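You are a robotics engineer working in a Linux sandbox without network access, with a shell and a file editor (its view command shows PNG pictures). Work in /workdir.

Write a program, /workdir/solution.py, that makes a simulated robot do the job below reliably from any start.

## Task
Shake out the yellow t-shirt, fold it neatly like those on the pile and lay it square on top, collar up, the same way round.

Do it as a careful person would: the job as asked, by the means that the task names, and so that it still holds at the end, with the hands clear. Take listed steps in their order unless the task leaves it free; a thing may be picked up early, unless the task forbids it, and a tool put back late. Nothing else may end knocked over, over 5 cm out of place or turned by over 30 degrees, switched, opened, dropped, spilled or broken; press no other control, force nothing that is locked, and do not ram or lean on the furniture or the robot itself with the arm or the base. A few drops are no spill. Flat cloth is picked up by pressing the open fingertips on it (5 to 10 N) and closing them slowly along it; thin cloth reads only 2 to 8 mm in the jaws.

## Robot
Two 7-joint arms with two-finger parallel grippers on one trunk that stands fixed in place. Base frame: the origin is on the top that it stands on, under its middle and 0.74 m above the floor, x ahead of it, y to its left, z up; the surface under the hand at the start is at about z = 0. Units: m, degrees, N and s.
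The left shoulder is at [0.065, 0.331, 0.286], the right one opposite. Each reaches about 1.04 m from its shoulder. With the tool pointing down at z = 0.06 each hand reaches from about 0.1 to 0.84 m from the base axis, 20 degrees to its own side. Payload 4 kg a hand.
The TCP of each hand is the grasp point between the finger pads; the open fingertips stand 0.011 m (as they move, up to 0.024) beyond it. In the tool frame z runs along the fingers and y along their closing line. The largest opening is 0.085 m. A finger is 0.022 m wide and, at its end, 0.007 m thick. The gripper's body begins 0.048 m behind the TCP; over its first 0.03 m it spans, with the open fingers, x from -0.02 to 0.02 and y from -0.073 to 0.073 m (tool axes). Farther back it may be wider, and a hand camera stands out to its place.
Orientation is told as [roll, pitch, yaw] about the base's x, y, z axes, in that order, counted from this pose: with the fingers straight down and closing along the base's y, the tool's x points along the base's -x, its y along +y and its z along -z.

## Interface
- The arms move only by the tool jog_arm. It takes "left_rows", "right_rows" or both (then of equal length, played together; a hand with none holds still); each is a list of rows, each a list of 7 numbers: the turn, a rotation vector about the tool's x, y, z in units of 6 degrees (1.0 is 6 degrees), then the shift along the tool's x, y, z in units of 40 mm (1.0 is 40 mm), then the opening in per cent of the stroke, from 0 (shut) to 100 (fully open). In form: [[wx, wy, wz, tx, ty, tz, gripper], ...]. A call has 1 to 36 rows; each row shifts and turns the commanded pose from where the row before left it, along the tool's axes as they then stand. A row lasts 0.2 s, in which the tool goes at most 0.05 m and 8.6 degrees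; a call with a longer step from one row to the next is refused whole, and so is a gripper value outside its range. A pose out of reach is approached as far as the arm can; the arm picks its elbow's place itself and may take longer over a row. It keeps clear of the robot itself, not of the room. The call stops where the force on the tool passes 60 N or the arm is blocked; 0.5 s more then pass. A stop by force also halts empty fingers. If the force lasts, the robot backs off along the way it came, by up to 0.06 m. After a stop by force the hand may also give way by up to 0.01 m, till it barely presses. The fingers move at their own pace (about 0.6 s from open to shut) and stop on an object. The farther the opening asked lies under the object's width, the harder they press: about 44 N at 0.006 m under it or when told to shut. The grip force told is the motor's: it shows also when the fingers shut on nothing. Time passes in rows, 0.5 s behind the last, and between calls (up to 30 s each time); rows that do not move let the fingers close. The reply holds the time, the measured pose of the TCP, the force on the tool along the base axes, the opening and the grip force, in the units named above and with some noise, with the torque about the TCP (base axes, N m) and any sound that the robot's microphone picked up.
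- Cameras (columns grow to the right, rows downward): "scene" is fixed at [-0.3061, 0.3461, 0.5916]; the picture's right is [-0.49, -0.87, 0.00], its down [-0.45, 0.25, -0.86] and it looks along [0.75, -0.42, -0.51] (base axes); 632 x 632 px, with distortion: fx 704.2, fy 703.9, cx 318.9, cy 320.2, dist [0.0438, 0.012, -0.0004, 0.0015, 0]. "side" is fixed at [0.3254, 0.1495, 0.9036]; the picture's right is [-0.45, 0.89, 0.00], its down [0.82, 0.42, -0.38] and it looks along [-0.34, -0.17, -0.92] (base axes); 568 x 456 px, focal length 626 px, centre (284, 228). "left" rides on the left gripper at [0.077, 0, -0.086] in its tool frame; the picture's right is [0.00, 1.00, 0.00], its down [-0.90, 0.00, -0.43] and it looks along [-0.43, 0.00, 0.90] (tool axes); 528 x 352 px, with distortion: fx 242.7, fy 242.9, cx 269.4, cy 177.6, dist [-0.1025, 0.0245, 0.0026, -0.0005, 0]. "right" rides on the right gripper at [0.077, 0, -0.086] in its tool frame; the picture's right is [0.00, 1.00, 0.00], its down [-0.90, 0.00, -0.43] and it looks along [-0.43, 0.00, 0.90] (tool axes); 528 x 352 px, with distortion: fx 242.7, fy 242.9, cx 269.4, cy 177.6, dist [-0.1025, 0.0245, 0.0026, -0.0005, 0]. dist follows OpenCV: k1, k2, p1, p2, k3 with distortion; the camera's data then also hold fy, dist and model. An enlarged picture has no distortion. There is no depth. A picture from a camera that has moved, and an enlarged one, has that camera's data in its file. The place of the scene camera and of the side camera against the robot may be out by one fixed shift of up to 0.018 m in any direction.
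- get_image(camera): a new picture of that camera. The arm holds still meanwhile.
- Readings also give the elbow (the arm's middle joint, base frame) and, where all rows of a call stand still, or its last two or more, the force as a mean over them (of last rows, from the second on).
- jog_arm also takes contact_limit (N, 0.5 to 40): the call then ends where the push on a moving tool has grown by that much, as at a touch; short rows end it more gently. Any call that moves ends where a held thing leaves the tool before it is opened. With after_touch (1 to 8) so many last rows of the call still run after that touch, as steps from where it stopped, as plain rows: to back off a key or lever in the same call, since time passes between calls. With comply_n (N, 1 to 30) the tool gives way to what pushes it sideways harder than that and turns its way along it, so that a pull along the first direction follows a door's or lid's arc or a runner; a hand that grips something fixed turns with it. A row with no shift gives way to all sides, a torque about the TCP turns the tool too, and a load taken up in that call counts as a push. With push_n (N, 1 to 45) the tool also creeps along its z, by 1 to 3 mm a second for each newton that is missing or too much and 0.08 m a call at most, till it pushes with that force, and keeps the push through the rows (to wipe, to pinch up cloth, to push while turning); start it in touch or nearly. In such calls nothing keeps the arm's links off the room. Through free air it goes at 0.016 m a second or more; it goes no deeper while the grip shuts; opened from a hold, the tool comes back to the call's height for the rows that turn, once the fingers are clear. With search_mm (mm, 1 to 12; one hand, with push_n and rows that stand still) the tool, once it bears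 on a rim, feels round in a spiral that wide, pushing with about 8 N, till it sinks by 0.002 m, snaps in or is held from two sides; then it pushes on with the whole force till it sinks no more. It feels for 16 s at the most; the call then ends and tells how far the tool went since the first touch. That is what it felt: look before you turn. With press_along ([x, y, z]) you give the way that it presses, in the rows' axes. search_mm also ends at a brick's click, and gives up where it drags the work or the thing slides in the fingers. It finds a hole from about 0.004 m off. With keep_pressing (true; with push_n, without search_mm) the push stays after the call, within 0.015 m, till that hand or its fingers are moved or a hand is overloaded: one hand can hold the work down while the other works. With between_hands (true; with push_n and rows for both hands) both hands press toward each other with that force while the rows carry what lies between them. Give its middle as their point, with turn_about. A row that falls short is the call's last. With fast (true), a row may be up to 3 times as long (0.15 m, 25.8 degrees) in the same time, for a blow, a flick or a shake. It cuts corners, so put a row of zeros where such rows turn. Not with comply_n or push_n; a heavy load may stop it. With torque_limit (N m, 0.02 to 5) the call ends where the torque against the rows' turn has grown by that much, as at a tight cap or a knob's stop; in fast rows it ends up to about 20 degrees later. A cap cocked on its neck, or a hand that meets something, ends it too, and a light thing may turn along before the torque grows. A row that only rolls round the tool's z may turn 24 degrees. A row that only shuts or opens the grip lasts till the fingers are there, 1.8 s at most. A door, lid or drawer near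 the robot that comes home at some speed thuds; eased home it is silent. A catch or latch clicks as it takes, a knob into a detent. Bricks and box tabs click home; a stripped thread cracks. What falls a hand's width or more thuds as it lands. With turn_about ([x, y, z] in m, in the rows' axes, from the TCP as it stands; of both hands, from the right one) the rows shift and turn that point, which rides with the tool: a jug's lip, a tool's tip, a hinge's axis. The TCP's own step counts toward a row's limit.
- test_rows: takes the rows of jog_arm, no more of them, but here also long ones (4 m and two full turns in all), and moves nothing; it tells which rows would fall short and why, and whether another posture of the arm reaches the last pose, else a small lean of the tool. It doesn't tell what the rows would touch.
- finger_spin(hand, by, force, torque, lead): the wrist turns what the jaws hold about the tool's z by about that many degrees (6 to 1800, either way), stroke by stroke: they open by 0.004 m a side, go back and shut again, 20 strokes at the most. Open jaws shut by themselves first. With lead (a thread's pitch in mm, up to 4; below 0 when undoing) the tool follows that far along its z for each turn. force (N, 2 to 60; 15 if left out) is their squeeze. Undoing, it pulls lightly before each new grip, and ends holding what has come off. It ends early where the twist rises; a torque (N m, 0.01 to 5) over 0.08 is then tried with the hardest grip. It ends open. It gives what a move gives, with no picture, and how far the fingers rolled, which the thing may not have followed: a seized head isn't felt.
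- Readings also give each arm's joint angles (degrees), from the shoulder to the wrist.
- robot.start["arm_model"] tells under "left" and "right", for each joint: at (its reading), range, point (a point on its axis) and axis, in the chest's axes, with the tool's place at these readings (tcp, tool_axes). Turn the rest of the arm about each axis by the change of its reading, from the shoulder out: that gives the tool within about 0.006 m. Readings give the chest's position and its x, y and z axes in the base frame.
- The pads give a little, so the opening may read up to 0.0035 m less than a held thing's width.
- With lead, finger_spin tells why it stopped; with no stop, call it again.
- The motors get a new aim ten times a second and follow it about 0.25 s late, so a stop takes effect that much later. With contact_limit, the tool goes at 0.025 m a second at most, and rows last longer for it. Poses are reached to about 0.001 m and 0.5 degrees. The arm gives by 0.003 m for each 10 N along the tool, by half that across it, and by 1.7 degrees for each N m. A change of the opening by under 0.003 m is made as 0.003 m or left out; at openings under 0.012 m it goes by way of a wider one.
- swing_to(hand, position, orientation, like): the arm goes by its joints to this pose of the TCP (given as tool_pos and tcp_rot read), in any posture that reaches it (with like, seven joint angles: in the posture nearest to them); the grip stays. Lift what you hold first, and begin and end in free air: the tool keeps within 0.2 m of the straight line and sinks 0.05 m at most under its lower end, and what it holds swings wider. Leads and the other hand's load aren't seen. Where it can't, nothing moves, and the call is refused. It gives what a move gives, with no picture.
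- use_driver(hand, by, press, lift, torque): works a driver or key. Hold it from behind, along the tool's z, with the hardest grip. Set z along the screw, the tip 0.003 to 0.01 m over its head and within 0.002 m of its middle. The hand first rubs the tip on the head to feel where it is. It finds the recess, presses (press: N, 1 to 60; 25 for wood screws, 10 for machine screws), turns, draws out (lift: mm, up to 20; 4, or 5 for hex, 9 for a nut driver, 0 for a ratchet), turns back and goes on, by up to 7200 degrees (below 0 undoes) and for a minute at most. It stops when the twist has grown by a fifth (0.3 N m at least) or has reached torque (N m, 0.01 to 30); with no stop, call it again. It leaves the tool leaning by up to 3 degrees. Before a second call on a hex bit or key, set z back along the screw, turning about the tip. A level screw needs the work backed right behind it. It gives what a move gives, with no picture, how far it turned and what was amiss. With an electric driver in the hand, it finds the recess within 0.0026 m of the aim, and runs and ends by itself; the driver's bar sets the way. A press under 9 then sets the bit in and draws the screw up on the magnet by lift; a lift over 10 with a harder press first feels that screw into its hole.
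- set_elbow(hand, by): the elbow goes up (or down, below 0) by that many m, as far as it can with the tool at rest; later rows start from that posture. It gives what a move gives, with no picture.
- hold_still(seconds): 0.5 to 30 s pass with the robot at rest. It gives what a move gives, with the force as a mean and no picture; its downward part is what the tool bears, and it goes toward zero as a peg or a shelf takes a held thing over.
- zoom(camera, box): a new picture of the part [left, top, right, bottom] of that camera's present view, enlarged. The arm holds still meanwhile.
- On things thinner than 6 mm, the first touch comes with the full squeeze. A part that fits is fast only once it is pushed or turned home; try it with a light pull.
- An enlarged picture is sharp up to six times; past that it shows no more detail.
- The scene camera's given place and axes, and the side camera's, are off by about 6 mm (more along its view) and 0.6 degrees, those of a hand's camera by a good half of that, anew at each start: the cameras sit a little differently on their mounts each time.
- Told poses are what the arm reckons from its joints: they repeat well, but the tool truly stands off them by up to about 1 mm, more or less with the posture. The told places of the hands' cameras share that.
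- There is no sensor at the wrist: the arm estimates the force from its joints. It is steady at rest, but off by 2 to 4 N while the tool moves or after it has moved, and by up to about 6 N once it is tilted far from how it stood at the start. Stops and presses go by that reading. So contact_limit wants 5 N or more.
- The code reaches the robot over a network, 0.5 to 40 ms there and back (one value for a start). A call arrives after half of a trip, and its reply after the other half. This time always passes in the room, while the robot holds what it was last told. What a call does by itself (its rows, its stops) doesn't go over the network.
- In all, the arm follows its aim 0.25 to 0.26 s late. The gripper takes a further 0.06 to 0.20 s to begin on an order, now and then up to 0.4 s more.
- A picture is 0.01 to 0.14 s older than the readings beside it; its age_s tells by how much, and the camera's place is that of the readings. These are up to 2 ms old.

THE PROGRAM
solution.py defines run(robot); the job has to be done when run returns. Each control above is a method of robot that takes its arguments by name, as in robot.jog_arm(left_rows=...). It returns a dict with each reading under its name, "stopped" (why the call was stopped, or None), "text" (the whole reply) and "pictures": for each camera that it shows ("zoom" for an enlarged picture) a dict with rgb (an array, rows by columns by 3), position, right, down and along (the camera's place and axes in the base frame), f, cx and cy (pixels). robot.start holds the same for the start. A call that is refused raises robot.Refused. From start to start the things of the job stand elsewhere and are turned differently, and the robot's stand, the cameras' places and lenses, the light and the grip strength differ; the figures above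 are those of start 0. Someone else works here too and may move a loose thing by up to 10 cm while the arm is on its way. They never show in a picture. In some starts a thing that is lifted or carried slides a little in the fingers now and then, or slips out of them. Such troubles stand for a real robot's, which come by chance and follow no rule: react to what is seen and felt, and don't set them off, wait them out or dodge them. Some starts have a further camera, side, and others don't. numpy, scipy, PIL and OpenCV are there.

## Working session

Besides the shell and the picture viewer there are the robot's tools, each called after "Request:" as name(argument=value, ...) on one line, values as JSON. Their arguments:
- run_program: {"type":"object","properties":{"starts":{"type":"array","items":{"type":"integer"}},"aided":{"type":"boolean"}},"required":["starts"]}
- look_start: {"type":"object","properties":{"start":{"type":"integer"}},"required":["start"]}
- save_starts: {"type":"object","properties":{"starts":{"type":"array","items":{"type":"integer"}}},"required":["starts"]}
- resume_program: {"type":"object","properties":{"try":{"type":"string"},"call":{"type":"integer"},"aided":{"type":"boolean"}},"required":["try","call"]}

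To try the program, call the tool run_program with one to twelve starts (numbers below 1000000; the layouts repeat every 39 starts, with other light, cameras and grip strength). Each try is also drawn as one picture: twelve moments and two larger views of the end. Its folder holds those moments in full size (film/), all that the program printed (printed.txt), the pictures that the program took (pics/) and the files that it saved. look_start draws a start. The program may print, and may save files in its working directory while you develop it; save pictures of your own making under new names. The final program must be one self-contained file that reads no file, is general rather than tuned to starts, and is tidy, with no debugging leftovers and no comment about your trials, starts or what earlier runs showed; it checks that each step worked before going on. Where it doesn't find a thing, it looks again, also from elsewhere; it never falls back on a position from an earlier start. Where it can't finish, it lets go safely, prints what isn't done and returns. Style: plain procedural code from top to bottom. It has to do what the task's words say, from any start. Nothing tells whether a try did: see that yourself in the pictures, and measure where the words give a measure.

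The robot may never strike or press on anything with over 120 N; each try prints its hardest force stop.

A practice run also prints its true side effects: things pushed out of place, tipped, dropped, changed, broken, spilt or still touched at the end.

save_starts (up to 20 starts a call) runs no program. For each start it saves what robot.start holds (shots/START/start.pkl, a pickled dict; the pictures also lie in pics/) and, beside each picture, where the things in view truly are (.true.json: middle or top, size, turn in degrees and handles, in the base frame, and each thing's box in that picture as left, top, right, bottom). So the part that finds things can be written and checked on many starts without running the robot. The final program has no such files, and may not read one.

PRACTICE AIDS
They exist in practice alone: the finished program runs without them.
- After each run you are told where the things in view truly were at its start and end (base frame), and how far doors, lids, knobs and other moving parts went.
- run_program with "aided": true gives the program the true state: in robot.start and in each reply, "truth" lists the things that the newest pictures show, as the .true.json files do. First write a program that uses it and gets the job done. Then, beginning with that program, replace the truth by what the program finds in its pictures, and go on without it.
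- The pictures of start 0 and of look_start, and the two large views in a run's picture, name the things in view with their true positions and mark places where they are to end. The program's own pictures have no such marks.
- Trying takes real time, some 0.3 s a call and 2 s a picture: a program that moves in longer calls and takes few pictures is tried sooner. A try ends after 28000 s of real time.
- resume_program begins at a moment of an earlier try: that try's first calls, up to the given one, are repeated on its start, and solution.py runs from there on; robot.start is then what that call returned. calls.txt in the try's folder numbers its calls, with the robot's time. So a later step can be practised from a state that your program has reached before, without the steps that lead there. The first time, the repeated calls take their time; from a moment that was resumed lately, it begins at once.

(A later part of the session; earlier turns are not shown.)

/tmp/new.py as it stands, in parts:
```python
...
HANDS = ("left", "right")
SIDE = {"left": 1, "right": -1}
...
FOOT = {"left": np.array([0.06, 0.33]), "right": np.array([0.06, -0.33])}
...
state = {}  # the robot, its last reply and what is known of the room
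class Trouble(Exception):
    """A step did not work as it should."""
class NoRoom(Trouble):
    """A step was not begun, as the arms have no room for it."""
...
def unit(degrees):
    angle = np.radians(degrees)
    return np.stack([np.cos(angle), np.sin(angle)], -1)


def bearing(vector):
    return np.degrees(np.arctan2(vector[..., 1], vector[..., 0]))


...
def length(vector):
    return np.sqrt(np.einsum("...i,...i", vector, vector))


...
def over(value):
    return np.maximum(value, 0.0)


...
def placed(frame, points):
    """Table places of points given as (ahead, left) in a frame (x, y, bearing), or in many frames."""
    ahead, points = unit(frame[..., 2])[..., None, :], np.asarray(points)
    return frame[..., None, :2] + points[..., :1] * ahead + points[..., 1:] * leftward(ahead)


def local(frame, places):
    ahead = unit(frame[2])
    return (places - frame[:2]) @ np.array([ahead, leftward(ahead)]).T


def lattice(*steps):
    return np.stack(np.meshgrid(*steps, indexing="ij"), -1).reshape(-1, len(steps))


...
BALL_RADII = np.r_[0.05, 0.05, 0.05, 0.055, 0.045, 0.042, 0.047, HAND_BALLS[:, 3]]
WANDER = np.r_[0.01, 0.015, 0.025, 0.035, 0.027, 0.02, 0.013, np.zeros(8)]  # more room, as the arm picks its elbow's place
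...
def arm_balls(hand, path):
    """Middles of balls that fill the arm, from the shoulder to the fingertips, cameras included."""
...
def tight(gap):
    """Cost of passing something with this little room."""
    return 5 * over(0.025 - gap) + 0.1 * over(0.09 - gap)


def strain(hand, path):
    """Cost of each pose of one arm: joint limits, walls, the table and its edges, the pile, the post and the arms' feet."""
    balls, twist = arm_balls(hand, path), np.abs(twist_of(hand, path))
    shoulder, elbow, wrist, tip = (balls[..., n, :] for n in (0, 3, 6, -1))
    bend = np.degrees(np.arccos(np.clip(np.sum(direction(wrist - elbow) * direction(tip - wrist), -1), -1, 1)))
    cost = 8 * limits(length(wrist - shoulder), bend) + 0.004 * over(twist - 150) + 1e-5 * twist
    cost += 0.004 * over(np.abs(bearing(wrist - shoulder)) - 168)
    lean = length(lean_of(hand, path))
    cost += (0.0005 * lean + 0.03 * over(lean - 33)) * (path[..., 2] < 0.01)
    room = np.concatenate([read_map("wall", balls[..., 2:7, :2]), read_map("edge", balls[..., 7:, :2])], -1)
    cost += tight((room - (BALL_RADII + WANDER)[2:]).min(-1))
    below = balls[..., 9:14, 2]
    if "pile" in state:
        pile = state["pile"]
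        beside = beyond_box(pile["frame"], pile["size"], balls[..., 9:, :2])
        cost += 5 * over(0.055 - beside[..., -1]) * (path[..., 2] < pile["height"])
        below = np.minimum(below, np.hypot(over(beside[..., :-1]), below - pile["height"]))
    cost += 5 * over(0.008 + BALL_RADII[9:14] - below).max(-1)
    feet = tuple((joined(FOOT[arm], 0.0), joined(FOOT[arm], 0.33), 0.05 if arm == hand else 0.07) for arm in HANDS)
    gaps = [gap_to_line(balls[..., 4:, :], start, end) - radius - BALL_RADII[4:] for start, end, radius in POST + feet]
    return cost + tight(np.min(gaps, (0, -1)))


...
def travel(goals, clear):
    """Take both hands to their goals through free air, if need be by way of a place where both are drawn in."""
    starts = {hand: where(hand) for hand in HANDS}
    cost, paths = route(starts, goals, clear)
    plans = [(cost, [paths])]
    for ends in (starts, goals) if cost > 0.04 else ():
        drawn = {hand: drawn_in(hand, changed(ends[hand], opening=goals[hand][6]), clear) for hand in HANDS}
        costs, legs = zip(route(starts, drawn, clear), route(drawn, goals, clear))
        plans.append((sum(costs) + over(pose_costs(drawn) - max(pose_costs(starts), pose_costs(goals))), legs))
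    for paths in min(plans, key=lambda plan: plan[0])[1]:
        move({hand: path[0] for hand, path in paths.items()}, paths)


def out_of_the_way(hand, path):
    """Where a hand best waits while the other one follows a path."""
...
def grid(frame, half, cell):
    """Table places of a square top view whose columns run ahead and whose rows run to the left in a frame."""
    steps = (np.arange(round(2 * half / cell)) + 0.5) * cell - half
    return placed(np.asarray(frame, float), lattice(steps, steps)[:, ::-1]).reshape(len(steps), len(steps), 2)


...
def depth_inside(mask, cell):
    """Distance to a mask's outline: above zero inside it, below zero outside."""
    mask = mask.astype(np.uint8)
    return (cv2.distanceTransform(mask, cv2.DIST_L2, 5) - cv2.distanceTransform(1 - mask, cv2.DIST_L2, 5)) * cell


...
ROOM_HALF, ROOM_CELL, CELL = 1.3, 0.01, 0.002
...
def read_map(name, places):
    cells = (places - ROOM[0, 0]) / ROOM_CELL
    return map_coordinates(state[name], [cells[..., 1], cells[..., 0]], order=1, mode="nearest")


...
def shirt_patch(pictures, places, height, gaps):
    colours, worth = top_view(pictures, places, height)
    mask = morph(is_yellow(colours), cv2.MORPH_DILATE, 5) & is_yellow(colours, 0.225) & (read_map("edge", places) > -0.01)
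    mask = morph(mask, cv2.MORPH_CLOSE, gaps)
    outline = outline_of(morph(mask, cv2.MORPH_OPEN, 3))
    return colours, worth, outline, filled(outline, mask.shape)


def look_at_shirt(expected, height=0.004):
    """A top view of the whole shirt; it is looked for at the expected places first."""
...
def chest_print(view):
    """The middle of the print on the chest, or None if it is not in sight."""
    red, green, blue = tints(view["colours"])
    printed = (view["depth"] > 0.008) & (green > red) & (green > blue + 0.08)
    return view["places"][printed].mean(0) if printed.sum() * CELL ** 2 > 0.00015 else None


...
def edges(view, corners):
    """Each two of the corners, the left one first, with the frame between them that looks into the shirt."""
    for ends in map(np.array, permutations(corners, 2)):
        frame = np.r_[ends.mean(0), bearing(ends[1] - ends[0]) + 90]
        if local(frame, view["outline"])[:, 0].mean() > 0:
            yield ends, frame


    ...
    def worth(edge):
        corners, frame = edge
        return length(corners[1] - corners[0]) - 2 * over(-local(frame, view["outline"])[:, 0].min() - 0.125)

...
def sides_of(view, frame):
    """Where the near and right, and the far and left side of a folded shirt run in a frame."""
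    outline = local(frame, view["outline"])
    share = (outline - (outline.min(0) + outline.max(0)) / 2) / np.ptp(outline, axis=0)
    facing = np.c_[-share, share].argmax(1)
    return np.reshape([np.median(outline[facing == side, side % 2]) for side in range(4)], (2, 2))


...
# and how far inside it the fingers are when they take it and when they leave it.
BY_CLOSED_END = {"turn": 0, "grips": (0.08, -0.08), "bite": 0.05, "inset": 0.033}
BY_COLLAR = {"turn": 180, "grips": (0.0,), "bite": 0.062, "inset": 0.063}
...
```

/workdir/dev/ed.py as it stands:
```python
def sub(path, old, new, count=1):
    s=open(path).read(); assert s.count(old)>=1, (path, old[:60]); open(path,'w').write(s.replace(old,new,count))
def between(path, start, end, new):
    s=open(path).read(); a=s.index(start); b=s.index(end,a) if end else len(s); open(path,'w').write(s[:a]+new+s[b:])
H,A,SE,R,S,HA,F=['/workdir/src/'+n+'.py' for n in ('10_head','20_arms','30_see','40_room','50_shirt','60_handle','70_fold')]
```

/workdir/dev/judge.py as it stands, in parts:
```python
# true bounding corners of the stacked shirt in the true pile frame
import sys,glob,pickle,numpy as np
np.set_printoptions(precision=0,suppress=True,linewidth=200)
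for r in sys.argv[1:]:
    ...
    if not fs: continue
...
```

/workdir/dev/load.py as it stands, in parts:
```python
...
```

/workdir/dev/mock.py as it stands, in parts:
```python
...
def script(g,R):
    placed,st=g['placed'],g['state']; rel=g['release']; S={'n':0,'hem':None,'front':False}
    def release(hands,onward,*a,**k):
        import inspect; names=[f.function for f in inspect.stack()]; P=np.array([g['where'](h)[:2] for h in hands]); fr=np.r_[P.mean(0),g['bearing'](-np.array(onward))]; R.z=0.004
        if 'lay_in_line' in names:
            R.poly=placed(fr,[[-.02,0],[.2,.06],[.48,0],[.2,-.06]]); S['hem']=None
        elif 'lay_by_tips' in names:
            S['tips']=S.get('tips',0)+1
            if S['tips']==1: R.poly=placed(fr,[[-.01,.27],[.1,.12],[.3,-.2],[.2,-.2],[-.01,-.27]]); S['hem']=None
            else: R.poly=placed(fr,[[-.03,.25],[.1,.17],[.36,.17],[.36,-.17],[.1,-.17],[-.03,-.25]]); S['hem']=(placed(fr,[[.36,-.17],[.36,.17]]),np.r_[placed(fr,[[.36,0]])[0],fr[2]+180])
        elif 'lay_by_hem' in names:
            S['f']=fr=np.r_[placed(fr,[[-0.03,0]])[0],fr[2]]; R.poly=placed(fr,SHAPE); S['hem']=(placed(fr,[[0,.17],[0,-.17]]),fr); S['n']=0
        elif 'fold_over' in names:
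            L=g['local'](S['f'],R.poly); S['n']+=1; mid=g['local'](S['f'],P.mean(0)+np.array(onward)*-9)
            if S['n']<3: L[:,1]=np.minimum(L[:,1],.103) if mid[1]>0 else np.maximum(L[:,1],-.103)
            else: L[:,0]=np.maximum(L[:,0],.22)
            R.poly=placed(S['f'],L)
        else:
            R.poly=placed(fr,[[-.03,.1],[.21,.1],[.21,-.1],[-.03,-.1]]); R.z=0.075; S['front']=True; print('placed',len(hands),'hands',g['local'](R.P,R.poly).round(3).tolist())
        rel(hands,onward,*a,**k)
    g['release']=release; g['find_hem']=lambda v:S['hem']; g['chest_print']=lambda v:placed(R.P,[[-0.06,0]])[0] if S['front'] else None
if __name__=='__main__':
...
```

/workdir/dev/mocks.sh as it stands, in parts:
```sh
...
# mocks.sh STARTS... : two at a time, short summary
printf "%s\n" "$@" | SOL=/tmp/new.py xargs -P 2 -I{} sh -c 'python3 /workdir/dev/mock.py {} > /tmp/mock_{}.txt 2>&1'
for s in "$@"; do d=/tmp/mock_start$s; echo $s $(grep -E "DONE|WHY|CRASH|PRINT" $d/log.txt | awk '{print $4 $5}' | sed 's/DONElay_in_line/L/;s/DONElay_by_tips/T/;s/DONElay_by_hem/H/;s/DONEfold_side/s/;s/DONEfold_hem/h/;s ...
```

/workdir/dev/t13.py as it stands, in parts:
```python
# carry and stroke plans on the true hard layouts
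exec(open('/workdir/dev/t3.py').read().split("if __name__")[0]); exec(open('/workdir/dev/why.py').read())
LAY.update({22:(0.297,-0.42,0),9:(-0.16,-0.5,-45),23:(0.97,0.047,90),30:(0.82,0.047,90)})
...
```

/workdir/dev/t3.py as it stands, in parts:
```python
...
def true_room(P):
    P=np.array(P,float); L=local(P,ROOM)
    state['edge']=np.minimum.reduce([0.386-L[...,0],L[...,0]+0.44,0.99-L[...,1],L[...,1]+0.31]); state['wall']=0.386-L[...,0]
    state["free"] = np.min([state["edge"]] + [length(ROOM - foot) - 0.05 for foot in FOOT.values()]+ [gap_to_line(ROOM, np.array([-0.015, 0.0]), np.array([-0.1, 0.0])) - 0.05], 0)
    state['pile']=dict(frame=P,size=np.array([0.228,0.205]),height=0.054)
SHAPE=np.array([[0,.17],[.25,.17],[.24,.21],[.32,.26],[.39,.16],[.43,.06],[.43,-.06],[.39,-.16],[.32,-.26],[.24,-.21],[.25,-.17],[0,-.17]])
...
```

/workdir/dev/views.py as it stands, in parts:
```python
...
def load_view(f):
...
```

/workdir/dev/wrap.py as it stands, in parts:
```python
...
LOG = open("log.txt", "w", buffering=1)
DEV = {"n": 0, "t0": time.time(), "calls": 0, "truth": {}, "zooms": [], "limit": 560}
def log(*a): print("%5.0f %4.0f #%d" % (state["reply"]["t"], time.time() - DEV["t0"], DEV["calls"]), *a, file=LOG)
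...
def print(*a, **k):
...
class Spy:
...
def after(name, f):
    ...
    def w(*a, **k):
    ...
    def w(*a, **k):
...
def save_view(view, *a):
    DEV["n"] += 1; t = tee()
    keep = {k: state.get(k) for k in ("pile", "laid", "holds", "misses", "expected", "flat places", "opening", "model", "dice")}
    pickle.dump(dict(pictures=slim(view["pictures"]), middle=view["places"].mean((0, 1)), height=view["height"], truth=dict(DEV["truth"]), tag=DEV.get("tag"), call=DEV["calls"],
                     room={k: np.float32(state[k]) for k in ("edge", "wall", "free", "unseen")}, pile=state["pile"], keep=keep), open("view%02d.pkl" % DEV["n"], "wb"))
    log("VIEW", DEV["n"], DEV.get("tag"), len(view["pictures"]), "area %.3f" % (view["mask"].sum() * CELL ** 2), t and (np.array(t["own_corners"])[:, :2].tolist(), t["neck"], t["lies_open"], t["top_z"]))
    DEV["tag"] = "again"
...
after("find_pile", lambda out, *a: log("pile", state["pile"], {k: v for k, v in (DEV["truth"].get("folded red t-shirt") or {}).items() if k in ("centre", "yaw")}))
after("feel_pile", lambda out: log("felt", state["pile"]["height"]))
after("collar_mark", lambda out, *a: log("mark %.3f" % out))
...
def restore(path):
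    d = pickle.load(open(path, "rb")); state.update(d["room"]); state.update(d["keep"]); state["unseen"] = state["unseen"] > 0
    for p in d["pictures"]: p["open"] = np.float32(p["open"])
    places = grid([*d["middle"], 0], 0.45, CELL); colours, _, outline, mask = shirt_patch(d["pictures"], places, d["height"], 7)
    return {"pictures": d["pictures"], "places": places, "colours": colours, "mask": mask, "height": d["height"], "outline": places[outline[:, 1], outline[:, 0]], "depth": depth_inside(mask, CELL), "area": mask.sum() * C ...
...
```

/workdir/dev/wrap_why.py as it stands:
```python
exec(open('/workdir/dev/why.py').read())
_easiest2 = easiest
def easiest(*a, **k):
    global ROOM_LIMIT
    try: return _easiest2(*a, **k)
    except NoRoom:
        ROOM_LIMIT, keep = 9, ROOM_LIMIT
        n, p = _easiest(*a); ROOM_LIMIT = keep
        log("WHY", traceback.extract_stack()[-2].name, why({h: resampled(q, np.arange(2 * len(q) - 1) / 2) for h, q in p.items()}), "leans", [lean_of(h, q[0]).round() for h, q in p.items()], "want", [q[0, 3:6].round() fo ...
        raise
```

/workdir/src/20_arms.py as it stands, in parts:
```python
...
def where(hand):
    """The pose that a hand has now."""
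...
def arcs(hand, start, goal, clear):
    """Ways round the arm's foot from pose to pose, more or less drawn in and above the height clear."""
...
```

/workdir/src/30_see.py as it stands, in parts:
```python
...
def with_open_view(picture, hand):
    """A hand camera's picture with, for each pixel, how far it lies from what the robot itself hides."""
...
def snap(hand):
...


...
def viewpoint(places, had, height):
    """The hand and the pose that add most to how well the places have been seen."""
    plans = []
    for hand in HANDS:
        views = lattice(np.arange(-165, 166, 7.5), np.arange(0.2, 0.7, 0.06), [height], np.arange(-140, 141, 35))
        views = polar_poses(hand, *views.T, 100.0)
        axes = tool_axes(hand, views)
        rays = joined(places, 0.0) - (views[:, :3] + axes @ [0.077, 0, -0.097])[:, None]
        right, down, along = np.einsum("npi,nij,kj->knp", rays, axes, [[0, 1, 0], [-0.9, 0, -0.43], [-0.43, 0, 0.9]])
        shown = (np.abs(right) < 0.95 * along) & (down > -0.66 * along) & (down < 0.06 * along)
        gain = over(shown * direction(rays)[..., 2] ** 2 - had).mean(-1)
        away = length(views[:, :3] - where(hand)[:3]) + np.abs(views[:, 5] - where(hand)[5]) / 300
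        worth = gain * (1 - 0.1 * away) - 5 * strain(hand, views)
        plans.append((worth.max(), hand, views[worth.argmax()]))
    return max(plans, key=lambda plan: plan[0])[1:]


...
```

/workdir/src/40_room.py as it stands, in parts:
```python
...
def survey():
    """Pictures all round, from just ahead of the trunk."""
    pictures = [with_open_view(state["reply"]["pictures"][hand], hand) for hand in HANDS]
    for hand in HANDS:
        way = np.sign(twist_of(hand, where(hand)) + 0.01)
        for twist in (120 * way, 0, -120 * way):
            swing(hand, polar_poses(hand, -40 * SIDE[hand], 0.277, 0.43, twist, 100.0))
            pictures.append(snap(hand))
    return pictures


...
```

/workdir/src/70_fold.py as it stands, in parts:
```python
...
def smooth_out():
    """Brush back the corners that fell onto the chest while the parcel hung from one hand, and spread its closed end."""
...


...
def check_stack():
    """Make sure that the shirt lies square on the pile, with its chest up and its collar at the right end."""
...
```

```bash
cd /workdir; sed -n 1,14p dev/views.py; cat > dev/t20.py <<'EOF'
import sys,glob
args=sys.argv[1:]; sys.argv=sys.argv[:1]
exec(open('/workdir/dev/views.py').read().split('if __name__')[0])
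for r in args:
    for f in sorted(glob.glob(r+'/view*.pkl')):
        d=load_view(f)
        if d['height']<0.04: continue
        state.update(d['room']); fr=d['pile']['frame']; places=grid([*d['middle'],0],0.45,CELL); colours,w,o,mask=shirt_patch(d['pictures'],places,d['height'],7)
        view=dict(outline=places[o[:,1],o[:,0]],places=places,colours=colours,depth=depth_inside(mask,CELL)); sides=sides_of(view,fr); O=local(fr,view['outline'])
        C=np.array(list(product(*sides.T))); m=chest_print(view)
        print(f[5:],'corners',(1000*length(C[:,None]-O).min(1)).round(),'off',(1000*(sides-[[-0.5],[0.5]]*d['pile']['size'])).round().ravel(),'out %.0f'%(1000*np.max([sides[0]-O.min(0),O.max(0)-sides[1]])),'worth %.2f'%w[mask].min(),m is not None and local(fr,m).round(3))
EOF
python3 dev/t20.py runs/023_* runs/02[4-9]_* runs/030_*
```

```text
# contact sheet of top views: python3 dev/views.py out run_dir [run_dir...]
import sys, glob, pickle
exec(open("dev/load.py").read())
def load_view(f):
    d = pickle.load(open(f, "rb"))
    for p in d["pictures"]: p["open"] = np.float32(p["open"])
    return d
def tile(d, half=0.36, px=300, label=""):
    places = grid([*d["middle"], -90], half, 2 * half / px)[::-1]   # x up, y left
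    places = np.ascontiguousarray(places)
    img, _ = top_view(d["pictures"], places, d["height"])
    t = d["truth"].get("yellow t-shirt")
    def pix(p):
        q = local(np.r_[d["middle"], -90], np.array(p[:2]))
023_start108/view11.pkl corners [ 8.  4. 23. 14.] off [-18. -14.   4.  -8.] out 10 worth 0.75 [-0.038 -0.011]
023_start82/view11.pkl corners [ 8.  9. 14.  6.] off [-11.  -6.   5.   2.] out 12 worth 0.90 [-0.024 -0.003]
023_start85/view10.pkl corners [ 8.  7. 18. 25.] off [-18. -11.  -1.  -5.] out 8 worth 0.83 [-0.038 -0.002]
023_start91/view11.pkl corners [17.  6. 12.  4.] off [ 1. -5.  3.  9.] out 10 worth 0.87 [-0.023  0.004]
023_start94/view10.pkl corners [ 9.  2.  9. 16.] off [-6. -5. 11. -5.] out 10 worth 0.85 [-0.028  0.006]
023_start95/view10.pkl corners [ 6.  0. 15. 11.] off [-12.  -5.  -2.  -8.] out 7 worth 0.80 [-0.044 -0.005]
023_start96/view10.pkl corners [16.  4. 23. 18.] off [-20. -14.  -4.  -2.] out 12 worth 0.83 [-0.05  -0.002]
024_start4/view01.pkl corners [11.  6. 17. 55.] off [ 21.  -0.  11. -28.] out 18 worth 0.90 [-0.039 -0.018]
025_start4/view01.pkl corners [25. 20.  4. 10.] off [29.  4.  1. 10.] out 20 worth 0.11 [-0.045  0.017]
026_start4/view01.pkl corners [87.  6.  4. 46.] off [-69.  38. -74.  84.] out 45 worth 0.85 [-0.093  0.124]
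027_start4/view01.pkl corners [11.  3. 10. 61.] off [  1.  -4.   1. -16.] out 18 worth 0.79 [-0.053 -0.013]
028_start4/view01.pkl corners [47. 40. 16. 16.] off [123.  24.  47. -11.] out 17 worth 0.89 [0.103 0.048]
029_start4/view01.pkl corners [ 9. 29. 14. 10.] off [19.  3.  5. -1.] out 20 worth 0.91 [-0.036 -0.007]
030_start4/view01.pkl corners [11. 18. 12.  6.] off [15.  3.  5.  3.] out 14 worth 0.91 [-0.037 -0.003]
030_start4/view02.pkl corners [ 9. 15. 12.  4.] off [16.  2.  4.  0.] out 16 worth 0.91 [-0.038 -0.004]
```

```bash
cd /workdir; cat > /tmp/e.py <<'EOF'
exec(open('/workdir/dev/ed.py').read())
between(F,'def check_stack(','# ---------------------------------------------------------------- the job','''def check_stack():
    """Make sure that the shirt lies square on the pile, with its chest up and its collar at the right end."""
    pile = state["pile"]
    for brush in (True, False):
        view = look_at_shirt(state["expected"], pile["height"] + 0.015)
        sides, outline, mark = sides_of(view, pile["frame"]), local(pile["frame"], view["outline"]), chest_print(view)
        if mark is None or length(local(pile["frame"], mark) - [-0.04, 0]) > 0.04:
            raise Trouble("the collar does not show in the middle on top")
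        if length(lattice(*sides.T)[:, None] - outline).min(1).max() < 0.04:
            break
        if not brush:
            raise Trouble("a corner of the shirt is turned over")
        smooth_out()
    if max(np.abs(sides - [[-0.5], [0.5]] * pile["size"]).max(), np.abs(sides[1] - sides[0] - pile["size"]).max()) > 0.022:
        raise Trouble("the shirt does not lie square on the pile")
    if np.max([sides[0] - outline.min(0), outline.max(0) - sides[1]]) > 0.018:
        raise Trouble("a part of the shirt sticks out")


''')
EOF
python3 /tmp/e.py; python3 dev/judge.py runs/023_start{108,82,85,91,94,95,96}; grep -n "inset\|0.033\|PARCEL_BITE" old/src_023/70_fold.py | head
```

```text
023_start108 corners-err [-16.   9. -26. -12. -12. -16.  -1.  -9.] centre [-22.  -9.] neck [120. -10.] 0.063 top 0.097 my pile [-1.  1.] [228. 206.]
023_start82 corners-err [ 13.  -0.  -1.   6.  -7.   3.   4. -11.] centre [-6.  1.] neck [126.  20.] 0.052 top 0.095 my pile [ 3. -3.] [228. 208.]
023_start85 corners-err [ -4.  -4. -22. -11.  -4. -35.  10.  -9.] centre [-17.  -4.] neck [117. -18.] 0.064 top 0.097 my pile [ 2. -8.] [226. 206.]
023_start91 corners-err [ 15.  12. -14.  -4.  -6.   2.  11.   1.] centre [-4.  3.] neck [124.   9.] 0.056 top 0.097 my pile [4. 0.] [234. 208.]
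023_start94 corners-err [  2.   9.  -7.  -4.  -5. -23.   8.  -8.] centre [-9. -6.] neck [122.   1.] 0.061 top 0.094 my pile [ 2. -7.] [229. 205.]
023_start95 corners-err [ -6.   1. -21.  -8.  -5. -28.   4.  -6.] centre [-16.  -6.] neck [115. -12.] 0.064 top 0.095 my pile [ 4. -2.] [225. 202.]
023_start96 corners-err [-31.   2. -31. -10. -13. -29.  -6.  -2.] centre [-32. -11.] neck [111. -14.] 0.064 top 0.092 my pile [-1. -7.] [232. 208.]
5:PARCEL_BITE, PARCEL_GRIPS, PARCEL_SLOPE, ALL_LAYERS = 0.05, 0.08, 10.0, 0.006  # taking the folded shirt by its closed end
44:    pile, arc, hang = state["pile"], np.radians([70, 50, 30, 0]), parcel - PARCEL_BITE
66:    carries = carrying(joined(placed(frames, [[HEM_GOAL / 2 + PARCEL_BITE, 0]])[:, 0], frames[:, 2]), SHOULDERS / 2)
121:    grips = np.r_[placed(frame, [[near + PARCEL_BITE, (left + right) / 2]])[0], frame[2]]
```

```bash
cd /workdir; sed -n 1,6p old/src_023/70_fold.py; sed -n 40,56p old/src_023/70_fold.py; sed -n 114,135p old/src_023/70_fold.py; cat dev/judge.py; for s in 108 82 85 91 94 95 96; do grep -E "sides|fit" runs/023_start$s/log.txt | tail -4 | cut -c18-140; echo; done
```

```text
# ---------------------------------------------------------------- folding

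SHOULDERS, HEM_GOAL, TAKE_UP = 0.459, 0.43, 0.006  # from the hem: the shoulders, and where it comes to lie; cloth lost in a fold
TAPER = 0.008  # the lower half is folded this much narrower at each side, so that it hides under the chest
PARCEL_BITE, PARCEL_GRIPS, PARCEL_SLOPE, ALL_LAYERS = 0.05, 0.08, 10.0, 0.006  # taking the folded shirt by its closed end

    """Ways to lift a parcel of this length by grips beside the frames and to lay it on the pile the other way up.

    It hangs beyond the pile's collar end and is drawn back over that edge, which keeps its collar stretched out.
    """
    pile, arc, hang = state["pile"], np.radians([70, 50, 30, 0]), parcel - PARCEL_BITE
    top, edge, radius = pile["height"] + RIM, pile["size"][0] / 2 + RIM, hang - 0.015
    ahead = np.r_[edge + 0.05, edge + 0.04, edge - radius * np.cos(arc), parcel / 2 - hang - 0.02]
    heights = np.r_[0, 0.08, hang, top + np.r_[[hang + 0.06] * 4, radius, np.maximum(radius * np.sin(arc), 0.03), 0.02]]
    lift, lay = placed(frames, [[0, 0], [0.02, 0], [0.7 * hang, 0]]), placed(pile["frame"], np.c_[ahead, 0 * ahead])
    share, aloft = np.r_[0, 0, 0, 0.25, 0.5, 0.75, np.ones(7)], np.r_[0, 0.5, np.ones(11)]
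    between = lift[:, -1:] + share[3:6, None] * (lay[0] - lift[:, -1:])
    middles, ways = np.concatenate([lift, between, np.broadcast_to(lay, (len(frames), 7, 2))], 1), []
    for more in (0, 360, -360):
        jaws = frames[:, 2:] + share * (wrapped(pile["frame"][2] - frames[:, 2:] - 180) + more)
        halves = (PARCEL_GRIPS + 0.003 * aloft[:, None]) * unit(jaws + 90)
        ways.append(leaning_apart([poses(middles + side * halves, heights, jaws, 0.0, PARCEL_SLOPE * (1 - aloft)) for side in (1, -1)]))
    return ways
    fold_over(view, frame, [hem_fold(hem, lower[:, 1].min(), lower[:, 1].max(), BITE + 0.006 * (state["misses"] % 3))], 0.022)


def stack(view, frame):
    """Carry the parcel onto the pile."""
    find_pile([])
    (near, right), (far, left) = sides_of(view, frame)
    grips = np.r_[placed(frame, [[near + PARCEL_BITE, (left + right) / 2]])[0], frame[2]]
    paths = easiest(sum(map(share_out, carrying(grips[None], far - near)), []))[1]
    pinch(paths, 85, ALL_LAYERS, -unit(frame[2]), view)
    move({hand: path[1:7] for hand, path in paths.items()}, pace=0.035)
    check_hold(HANDS)
    state["expected"] = ROOM[length(ROOM - state["pile"]["frame"][:2]) < 0.17]
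    move({hand: path[7:] for hand, path in paths.items()}, pace=0.025)
    release(HANDS, -0.002 * unit(state["pile"]["frame"][2]))


def fold_and_stack(view, frame):
    """Fold both sides and then the lower half onto the shirt's back, checking each fold, and stack the parcel."""
    half = (state["pile"]["size"][1] - TAPER) / 2
    shapes = [FLAT, [[0, -1], [1, half]], [[0, -half], [1, half]], [[HEM_GOAL / 2, -half], [1, half]]]
    made = 0
# true bounding corners of the stacked shirt in the true pile frame
import sys,glob,pickle,numpy as np
np.set_printoptions(precision=0,suppress=True,linewidth=200)
for r in sys.argv[1:]:
    fs=sorted(glob.glob(r+'/view*.pkl'))
    if not fs: continue
    d=pickle.load(open(fs[-1],'rb')); t=d['truth'].get('yellow t-shirt'); p=d['truth'].get('folded red t-shirt')
    if not t or t['centre'][2]<0.06: continue
    fr=np.r_[p['centre'][:2],p['yaw']+90] if p else d['pile']['frame']; a=np.radians(fr[2]); M=np.array([[np.cos(a),np.sin(a)],[-np.sin(a),np.cos(a)]])
    L=lambda q:(np.array(q)[...,:2]-fr[:2])@M.T*1000
    c=L(t['corners']); c=c[np.argsort(np.arctan2(c[:,1],c[:,0]))]
    print(r[5:],'corners-err',(c-np.sign(c)*[122,107.5]).ravel(),'centre',L(t['centre']),'neck',L(t['neck']),t['neck'][2],'top',t['top_z'],'my pile',L(d['pile']['frame']),d['pile']['size']*1000)
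it [[0.0, -0.099], [1.0, 0.099]] [  0.398   0.104 -83.802] 0.134
it [[0.215, -0.099], [1.0, 0.099]] [  0.459   0.211 -95.802] 0.023
ides [ 0.212 -0.103  0.45   0.104] size [0.238 0.208]
ides [-0.132 -0.117  0.118  0.095] size [0.25  0.212]

it [[0.0, -0.099], [1.0, 0.099]] [   0.459    0.213 -107.368] 0.128
it [[0.215, -0.099], [1.0, 0.099]] [  0.418   0.328 -95.108] 0.025
ides [ 0.215 -0.104  0.445  0.104] size [0.23  0.208]
ides [-0.125 -0.11   0.119  0.106] size [0.244 0.216]

it [[0.0, -0.099], [1.0, 0.099]] [  0.287   0.093 -72.274] 0.130
it [[0.215, -0.099], [1.0, 0.099]] [  0.251   0.194 -71.874] 0.029
ides [ 0.217 -0.1    0.443  0.1  ] size [0.226 0.2  ]
ides [-0.131 -0.114  0.112  0.098] size [0.243 0.212]

it [[0.0, -0.101], [1.0, 0.101]] [   0.336    0.208 -107.647] 0.137
it [[0.215, -0.101], [1.0, 0.101]] [   0.437    0.278 -120.047] 0.025
ides [ 0.215 -0.106  0.446  0.108] size [0.231 0.214]
ides [-0.116 -0.109  0.12   0.113] size [0.236 0.222]

it [[0.0, -0.099], [1.0, 0.099]] [   0.445   -0.003 -137.425] 0.128
it [[0.215, -0.099], [1.0, 0.099]] [   0.556    0.027 -146.505] 0.021
ides [ 0.215 -0.102  0.449  0.102] size [0.234 0.204]
ides [-0.12  -0.107  0.126  0.098] size [0.246 0.205]

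it [[0.0, -0.096], [1.0, 0.096]] [  0.393  -0.145 128.865] 0.130
it [[0.215, -0.096], [1.0, 0.096]] [  0.451  -0.235 126.745] 0.027
ides [ 0.216 -0.101  0.443  0.1  ] size [0.228 0.201]
ides [-0.124 -0.106  0.111  0.094] size [0.235 0.199]

it [[0.0, -0.1], [1.0, 0.1]] [  0.448   0.126 -97.653] 0.120
it [[0.215, -0.1], [1.0, 0.1]] [  0.434   0.238 -92.973] 0.014
ides [ 0.213 -0.107  0.456  0.103] size [0.243 0.21 ]
ides [-0.136 -0.118  0.112  0.102] size [0.248 0.22 ]
```

```bash
cd /workdir; sed -i 's/"bite": 0.05, "inset": 0.033/"bite": 0.05, "inset": 0.035/' src/70_fold.py; cat src/*.py dev/wrap.py dev/wrap_why.py | sed 's/"limit": 560/"limit": 450/' > /tmp/new.py; timeout 570 dev/mocks.sh 7 17 18 30 36 19 3 9
```

```text
7 LLTTHsshK. 1 sim time 324 holding 120 real 74
17 LLTTHsshK. 1 sim time 323 holding 116 real 70
18 LLTTHsshK. 0 sim time 322 holding 112 real 67
30 LLTTHsshK. 0 sim time 330 holding 111 real 63
36 LLTTHsshK. 1 sim time 320 holding 118 real 67
19 LLTTHsshK. 0 sim time 300 holding 108 real 69
3 LLTTHssh(c)! 8 sim time 453 holding 138 real 73
9 LLTTHssh(c)KPRINTnotL! 4 sim time 452 holding 148 real 78
```

```bash
cd /workdir; for s in 7 17 36 3 9; do echo == $s; grep MOCK /tmp/mock_$s.txt | cut -c1-150; done; tail -22 /tmp/mock_start3/log.txt | grep -v "^  *File\|^    " | cut -c1-170 | tail -12;  grep -E "DONE|plan|swing" /tmp/mock_start3/log.txt | tail -12 | cut -c1-120
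```

```text
== 7
MOCK wall/post 62.5 right 0.645 0.01 [-0.1  -0.11  0.36]
== 17
MOCK wall/post 71.7 left 0.156 0.014 [-0.    0.17  0.26]
== 36
MOCK wall/post 58.6 right 0.646 0.01 [-0.1  -0.11  0.36]
== 3
MOCK wall/post 289.49999999999983 left 0.492 0.01 [-0.02  0.13  0.38]
MOCK wall/post 380.1999999999999 right 0.013 0.087 [-0.07 -0.21  0.43]
MOCK wall/post 388.2999999999999 right 0.011 0.285 [ 0.2  -0.26  0.46]
MOCK wall/post 396.3999999999999 right -0.064 0.206 [ 0.19 -0.42  0.46]
MOCK wall/post 421.49999999999994 left 0.444 0.003 [-0.22 -0.19  0.23]
MOCK wall/post 424.99999999999994 left 0.271 -0.008 [-0.12 -0.28  0.1 ]
MOCK wall/post 427.09999999999997 left 0.275 -0.007 [-0.12 -0.28  0.22]
MOCK wall/post 431.2 right -0.04 0.193 [ 0.13 -0.47  0.4 ]
== 9
MOCK wall/post 346.5999999999999 left 0.469 0.011 [-0.24 -0.36  0.31]
MOCK wall/post 350.0999999999999 left 0.494 -0.012 [-0.27 -0.38  0.29]
MOCK wall/post 353.5999999999999 left 0.334 0.002 [-0.12 -0.53  0.1 ]
MOCK wall/post 355.69999999999993 left 0.335 0.008 [-0.12 -0.53  0.22]
SystemError: too long

  453   73 #173 TRUTH {'name': 'yellow t-shirt', 'own_corners': [[0.251, 0.087, 0.0], [0.251, 0.087, 0.0], [0.251, 0.087, 0.0], [0.251, 0.087, 0.0]], 'neck': [np.float64(
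  453   73 #173 END
  380   66 #152 swing right
  380   70 #153 WHY carry_plan l.lim[12]=0.03 l.twist[0]=0.11 l.post[11]=0.18 l@[0.35 0.05] r.feet[11]=0.26 r@[0.23 0.16
  380   71 #153 plan easiest [0.01 0.   0.   0.   0.   0.   0.   0.   0.   0.   0.   0.   0.   0.   0.   0.   0.   0.   
  380   71 #153 plan easiest [0.01 0.   0.   0.   0.   0.   0.   0.   0.   0.   0.   0.   0.   0.   0.   0.   0.   0.   
  388   71 #155 swing right
  396   71 #157 swing right
  404   71 #159 swing right
  418   71 #164 swing left
  427   72 #167 plan easiest [0. 0. 0. 0. 0. 0. 0.]
  440   72 #170 swing right
  449   72 #172 swing right
  453   72 #173 plan easiest [0.01 0.   0.   0.   0.   0.   0.  ]
```

```bash
cd /workdir; cat > /tmp/e.py <<'EOF'
exec(open('/workdir/dev/ed.py').read())
sub(A,'''def strain(hand, path):''','''def wall_gap(balls):
    """How far an arm stays from the walls, and its hand from the table's edges."""
    room = np.concatenate([read_map("wall", balls[..., 2:7, :2]), read_map("edge", balls[..., 7:, :2])], -1)
    return (room - (BALL_RADII + WANDER)[2:]).min(-1)


def strain(hand, path):''')
sub(A,'''    cost += 0.004 * over(np.abs(bearing(wrist - shoulder)) - 168)
''','''    least, most = state["azimuths"][hand]
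    cost += 0.004 * over(np.abs(bearing(wrist - shoulder) - (most + least) / 2) - (most - least) / 2)
''')
sub(A,'''    room = np.concatenate([read_map("wall", balls[..., 2:7, :2]), read_map("edge", balls[..., 7:, :2])], -1)
    cost += tight((room - (BALL_RADII + WANDER)[2:]).min(-1))
''','''    cost += tight(wall_gap(balls))
''')
sub(A,'''    for paths in min(plans, key=lambda plan: plan[0])[1]:
''','''    for paths in min(plans, key=lambda plan: plan[0])[1]:
        gaps = [wall_gap(arm_balls(hand, path)) for hand, path in paths.items()]
        if any(gap.min() < min(gap[0], 0) - 0.02 for gap in gaps):
            raise NoRoom("the way there leads too close to a wall")
''')
sub(R,'''    state["unseen"] =''','''    azimuths, state["azimuths"] = np.arange(-168, 169, 4), {}
    for hand in HANDS:  # an arm can't swing past a wall that stands close to its foot
        ends = azimuths[(read_map("wall", FOOT[hand] + 0.24 * unit(azimuths)) < 0) | (np.abs(azimuths) == 168)]
        state["azimuths"][hand] = ends[ends < -40 * SIDE[hand]].max(), ends[ends > -40 * SIDE[hand]].min()
    state["unseen"] =''')
s=open('/workdir/dev/t3.py').read()
s=s.replace("    state['pile']=dict(","""    az=np.arange(-168,169,4); state['azimuths']={}
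    for hand in HANDS:
        ends=az[(read_map("wall",FOOT[hand]+0.24*unit(az))<0)|(np.abs(az)==168)]; state["azimuths"][hand]=ends[ends<-40*SIDE[hand]].max(),ends[ends>-40*SIDE[hand]].min()
    state['pile']=dict(""",1); open('/workdir/dev/t3.py','w').write(s)
sub('/workdir/dev/wrap.py','"opening", "model", "dice")','"opening", "model", "dice", "azimuths", "dead ends")')
sub('/workdir/dev/wrap.py','after("feel_pile",','after("map_table", lambda out, *a: log("azimuths", state["azimuths"]))\nafter("feel_pile",')
s=open('/workdir/dev/mock.py').read()
s=s.replace("            R.poly=placed(fr,[[-.03,.1],[.21,.1],[.21,-.1],[-.03,-.1]]);","            a=0.035 if len(hands)==2 else 0.063; R.poly=placed(fr,[[-a,.1],[.24-a,.1],[.24-a,-.1],[-a,-.1]]);"); open('/workdir/dev/mock.py','w').write(s)
EOF
python3 /tmp/e.py; cat src/*.py dev/wrap.py dev/wrap_why.py | sed 's/"limit": 560/"limit": 560/' > /tmp/new.py; timeout 570 dev/mocks.sh 3 9 27 23; for s in 3 9 27 23; do echo == $s; grep azimuths /tmp/mock_start$s/log.txt | tail -1;  grep "MOCK\|placed\|done" /tmp/mock_$s.txt | cut -c1-150; done
```

```text
3 LLTTHssh(c)! 7 CRASH TypeError('Value after NOTES.md dev old pics runs shots solution.py src start0 v must be an iterable, not float') sim time 410 holding 131 real 74
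9 LLTTHssh(c)! 2 CRASH TypeError('Value after NOTES.md dev old pics runs shots solution.py src start0 v must be an iterable, not float') sim time 354 holding 113 real 72
27 PRINTnot! 0 CRASH KeyError('pictures') sim time 33 holding 0 real 2
23 LLTTHssh(c)! 1 CRASH TypeError('Value after NOTES.md dev old pics runs shots solution.py src start0 v must be an iterable, not float') sim time 290 holding 112 real 73
== 3
   41    3 #16 azimuths {'left': (np.int64(-168), np.int64(168)), 'right': (np.int64(4), np.int64(168))}
MOCK wall/post 289.49999999999983 left 0.492 0.01 [-0.02  0.13  0.38]
MOCK wall/post 380.1999999999999 right 0.007 0.283 [ 0.23 -0.23  0.43]
MOCK wall/post 389.2999999999999 right 0.007 0.286 [ 0.23 -0.23  0.43]
MOCK wall/post 391.9999999999999 right 0.007 0.286 [ 0.23 -0.23  0.43]
MOCK wall/post 395.2999999999999 right 0.007 0.286 [ 0.23 -0.23  0.43]
MOCK wall/post 403.3999999999999 right 0.007 0.286 [ 0.23 -0.23  0.43]
MOCK wall/post 406.49999999999994 right 0.007 0.286 [ 0.23 -0.23  0.43]
placed 1 hands [[0.124, -0.1], [-0.116, -0.1], [-0.116, 0.1], [0.124, 0.1]]
== 9
   51    3 #20 azimuths {'left': (np.int64(-168), np.int64(168)), 'right': (np.int64(-168), np.int64(168))}
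MOCK wall/post 346.5999999999999 left 0.469 0.011 [-0.24 -0.36  0.31]
MOCK wall/post 350.0999999999999 left 0.494 -0.012 [-0.27 -0.38  0.29]
placed 1 hands [[0.12, -0.101], [-0.12, -0.101], [-0.12, 0.099], [0.12, 0.099]]
== 27
   30    1 #12 azimuths {'left': (np.int64(-168), np.int64(168)), 'right': (np.int64(-24), np.int64(168))}
not done: the way there leads too close to a wall
== 23
   41    2 #20 azimuths {'left': (np.int64(-168), np.int64(24)), 'right': (np.int64(-168), np.int64(168))}
MOCK arms 93.60000000000002 -0.026 [ 0.28 -0.13  0.46] [ 0.25 -0.28  0.34] (np.int64(13), np.int64(14)) [ 63.  25.  -1.  47.  -0. 102.  -4.] [ 21. -16
placed 1 hands [[0.122, -0.103], [-0.118, -0.103], [-0.118, 0.097], [0.122, 0.097]]
```

```bash
cd /workdir; grep -B8 "TypeError" /tmp/mock_start9/log.txt | grep -v "^    " | cut -c1-150| tail -8; cat > /tmp/e.py <<'EOF'
exec(open('/workdir/dev/ed.py').read())
sub(A,'min(gap[0], 0) - 0.02 for','min(gap[0], 0) - 0.035 for')
sub(R,'''[with_open_view(state["reply"]["pictures"][hand], hand) for hand in HANDS]''','[snap(hand) for hand in HANDS]')
sub(SE,'''        plans.append((worth.max(), hand, views[worth.argmax()]))
''','''        for number in np.argsort(-worth)[:40]:
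            way_there = strain(hand, np.array(arcs(hand, where(hand), views[number], 0.13))).max(-1).min()
            plans.append((worth[number] - 3 * over(way_there - 0.03), hand, views[number]))
''')
EOF
python3 /tmp/e.py; grep -n "def with_open_view" -A3 src/30_see.py; grep -n "with_open_view" src/*.py
```

```text
  File "/workdir/solution.py", line 1460, in stack
  File "/workdir/dev/mock.py", line 88, in release
TypeError: Value after * must be an iterable, not float
28:def with_open_view(picture, hand):
29-    """A hand camera's picture with, for each pixel, how far it lies from what the robot itself hides."""
30-    clear = np.ones(picture["rgb"].shape[:2], np.uint8)
31-    fingers = np.array([[2, 2], [2, 0.2], [0.62, 0.2], [0.5, 0.11], [0.27, 0.11], [0.3, 0.52]])
src/30_see.py:28:def with_open_view(picture, hand):
src/30_see.py:47:    return with_open_view(state["robot"].get_image(camera=hand)["pictures"][hand], hand)
```

```bash
cd /workdir; sed -i 's/a=0.035 if len(hands)==2 else 0.063; R.poly=placed(fr,\[\[-a,.1\],\[.24-a,.1\],\[.24-a,-.1\],\[-a,-.1\]\])/b=0.035 if len(hands)==2 else 0.063; R.poly=placed(fr,[[-b,.1],[.24-b,.1],[.24-b,-.1],[-b,-.1]])/; s/placed(R.P,\[\[-0.06,0\]\])/placed(R.P,[[-0.04,0]])/' dev/mock.py; cat src/*.py dev/wrap.py dev/wrap_why.py > /tmp/new.py; timeout 570 dev/mocks.sh 3 9 27 23; for s in 3 9 27 23; do echo == $s; grep "MOCK\|placed\|done" /tmp/mock_$s.txt | cut -c1-150; done
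```

```text
3 LLTTHssh(c)K. 15 sim time 496 holding 176 real 90
9 LLTTHssh(c)K. 4 sim time 404 holding 130 real 87
27 ???LLTTHssh(c)?PRINTnotL! 10 sim time 561 holding 139 real 100
23 LLTTHssh(c)KPRINTnotLLLTTTT! 0 sim time 564 holding 243 real 162
== 3
MOCK wall/post 289.49999999999983 left 0.492 0.01 [-0.02  0.13  0.38]
MOCK wall/post 384.29999999999984 right 0.014 0.286 [ 0.28 -0.18  0.39]
MOCK wall/post 387.79999999999984 right 0.012 0.286 [ 0.23 -0.23  0.44]
MOCK wall/post 390.49999999999983 right 0.012 0.286 [ 0.23 -0.23  0.44]
MOCK wall/post 393.79999999999984 right 0.012 0.286 [ 0.23 -0.23  0.44]
MOCK wall/post 401.89999999999986 right 0.012 0.286 [ 0.23 -0.23  0.44]
MOCK wall/post 404.9999999999999 right 0.012 0.286 [ 0.23 -0.23  0.44]
placed 1 hands [[0.12, -0.1], [-0.12, -0.1], [-0.12, 0.1], [0.12, 0.1]]
MOCK wall/post 408.4999999999999 left 0.269 -0.009 [-0.12 -0.27  0.1 ]
MOCK wall/post 410.5999999999999 left 0.278 -0.008 [-0.12 -0.27  0.22]
MOCK wall/post 447.09999999999997 right 0.151 0.004 [-0.01 -0.17  0.22]
MOCK arms 447.09999999999997 -0.042 [0.14 0.04 0.27] [ 0.08 -0.15  0.25] (np.int64(13), np.int64(14)) [ 75.   2.   0. 112.   0.  67.  29.] [105.   4. 
MOCK wall/post 454.99999999999994 left 0.268 0.009 [-0.17 -0.2   0.21]
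MOCK wall/post 457.8999999999999 left 0.276 0.004 [-0.17 -0.2   0.21]
MOCK wall/post 461.7999999999999 left 0.207 -0.008 [-0.15 -0.37  0.22]
MOCK wall/post 483.1999999999999 right 0.132 0.01 [-0.01 -0.17  0.22]
== 9
MOCK wall/post 346.5999999999999 left 0.469 0.011 [-0.24 -0.36  0.31]
MOCK wall/post 350.0999999999999 left 0.494 -0.012 [-0.27 -0.38  0.29]
placed 1 hands [[0.12, -0.101], [-0.12, -0.101], [-0.12, 0.099], [0.12, 0.099]]
MOCK wall/post 353.5999999999999 left 0.334 0.002 [-0.12 -0.53  0.1 ]
MOCK wall/post 355.69999999999993 left 0.335 0.008 [-0.12 -0.53  0.22]
== 27
MOCK wall/post 105.30000000000001 right 0.152 0.006 [-0.2   0.07  0.4 ]
MOCK wall/post 108.4 right 0.153 -0.007 [-0.17  0.08  0.38]
MOCK wall/post 195.69999999999993 right 0.149 0.001 [-0.08  0.07  0.38]
MOCK wall/post 204.79999999999993 right 0.137 -0.022 [-0.16  0.03  0.39]
MOCK wall/post 211.39999999999992 right 0.125 0.011 [-0.2  -0.    0.41]
MOCK wall/post 291.2999999999999 right 0.149 0.0 [-0.08  0.07  0.38]
MOCK wall/post 300.3999999999999 right 0.137 -0.022 [-0.16  0.03  0.4 ]
MOCK wall/post 312.79999999999995 right 0.126 0.011 [-0.2  -0.    0.41]
MOCK wall/post 362.1999999999999 right 0.149 0.015 [-0.05  0.07  0.38]
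MOCK wall/post 371.2999999999999 right 0.135 -0.015 [-0.17  0.02  0.4 ]
placed 1 hands [[0.121, -0.098], [-0.119, -0.098], [-0.119, 0.102], [0.121, 0.102]]
not done: the shirt could not be folded and stacked
== 23
placed 1 hands [[0.122, -0.106], [-0.118, -0.106], [-0.118, 0.094], [0.122, 0.094]]
not done: the shirt does not lie square on the pile
```

```bash
cd /workdir; grep -v "plan\|pinched\|closed" /tmp/mock_start27/log.txt | cut -c1-190 | sed -n '3,16p'; echo ...; grep -v "pinched\|closed" /tmp/mock_start27/log.txt | grep -A9 "WHY carry" | cut -c1-190; echo; grep -A12 "DONE stack" /tmp/mock_start23/log.txt | cut -c1-190 | head -8; grep -B12 "DONE stack" /tmp/mock_start23/log.txt | cut -c1-190
```

```text
   44    2 #20 mark -0.000
   44    2 #20 mark 0.026
   44    2 #20 pile {'frame': array([ -0.28,  -0.04, -90.  ]), 'size': array([0.228, 0.202]), 'height': np.float64(0.055000000000000014)} {}
   52    3 #22 swing left
   60    3 #24 swing left
   68    3 #26 swing left
   73    3 #27 swing right
   81    3 #29 swing left
   83    3 #32 felt 0.04750247860035287
   85    3 #34 mark -0.000
   85    3 #34 mark 0.026
   85    3 #34 pile {'frame': array([ -0.279,  -0.041, -90.   ]), 'size': array([0.23 , 0.204]), 'height': np.float64(0.04750247860035287)} {}
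   94   38 #36 swing left
   94   39 #37 VIEW 1 None 1 area 0.032 ([[0.263, -0.068], [0.263, -0.068], [0.263, -0.068], [0.263, -0.068]], [np.float64(0.263), np.float64(-0.068), 0], 0, 0)
...
  472   93 #186 WHY carry_plan l.post[8]=0.26 l@[0.31 0.03] r.post[11]=0.14 r@[0.47 0.06] leans [array([ 5., 11.]), array([-9.,  8.])] want [array([ 5., 11., 11.]), array([-9.,  8., 11.])]
  472   93 #186 sides [-0.459 -0.101 -0.216  0.103] size [0.242 0.204]
  472   94 #186 plan easiest [0.01 0.   0.   0.   0.   0.   0.   0.   0.   0.   0.   0.   0.   0.   0.   0.   0.   0.   0.   0.   0.   0.   0.   0.   0.   0.01 0.01 0.01 0.  ]
  472   94 #186 plan easiest [0.01 0.   0.   0.   0.   0.   0.   0.   0.   0.   0.   0.   0.   0.   0.   0.   0.   0.   0.   0.   0.   0.   0.   0.   0.   0.   0.01 0.01 0.01]
  480   94 #188 swing left
  488   94 #190 swing left
  502   94 #195 swing left
  509   94 #197 swing left
  513   94 #198 release l[-0.278 -0.098  0.072 -0.   ] F0 w7.0/0 e0.01
  515   95 #199 plan easiest [0.   0.   0.   0.   0.   0.   0.01]

  345  100 #179 DONE stack
  347  101 #181 VIEW 10 stack 1 area 0.052 ([[0.501, 0.077], [0.501, 0.077], [0.501, 0.077], [0.501, 0.077]], [np.float64(0.501), np.float64(0.077), 0], 0, 0)
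  347  101 #181 sides [-0.121 -0.113  0.127  0.093] size [0.248 0.206]
  347  101 #181 PRINT not done: the shirt does not lie square on the pile
  347  101 #181 let go l[  0.689   0.07    0.46  122.499] F0 w85.0/0 e0.00 r[   0.424   -0.12     0.25  -135.792] F0 w7.0/0 e0.01
  349  102 #182 plan easiest [0. 0. 0. 0. 0. 0. 0. 0.]
  360  102 #187 release r[   0.705   -0.195    0.025 -130.   ] F0 w7.0/0 e0.00
  362  103 #188 DONE lay_in_line
  287   97 #161 sides [-0.459 -0.101 -0.216  0.102] size [0.244 0.203]
  287   98 #161 plan easiest [0.01 0.   0.   0.   0.   0.   0.   0.   0.   0.   0.   0.   0.   0.   0.   0.   0.   0.   0.   0.   0.   0.   0.   0.   0.   0.   0.   0.   0.  ]
  287   98 #161 plan easiest [0.02 0.   0.   0.   0.   0.   0.   0.   0.   0.   0.   0.   0.   0.   0.   0.   0.   0.   0.   0.   0.   0.   0.   0.   0.   0.   0.   0.   0.  ]
  296   98 #163 swing right
  298   98 #165 closed r[  0.634  -0.005   0.004 -87.551] F0 w7.0/0 e0.05
  298   98 #165 pinched r[  0.634  -0.005   0.004 -87.551] F0 w7.0/0 e0.05
  306   98 #167 swing right
  314   98 #169 swing right
  318   98 #170 release r[   0.976    0.106    0.069 -180.011] F0 w7.0/0 e0.01
  320   99 #171 plan easiest [0. 0. 0. 0. 0. 0. 0.]
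  326   99 #173 plan easiest [0. 0. 0. 0. 0. 0. 0.]
  338  100 #177 plan easiest [0. 0. 0. 0. 0. 0. 0.]
  345  100 #179 DONE stack
```

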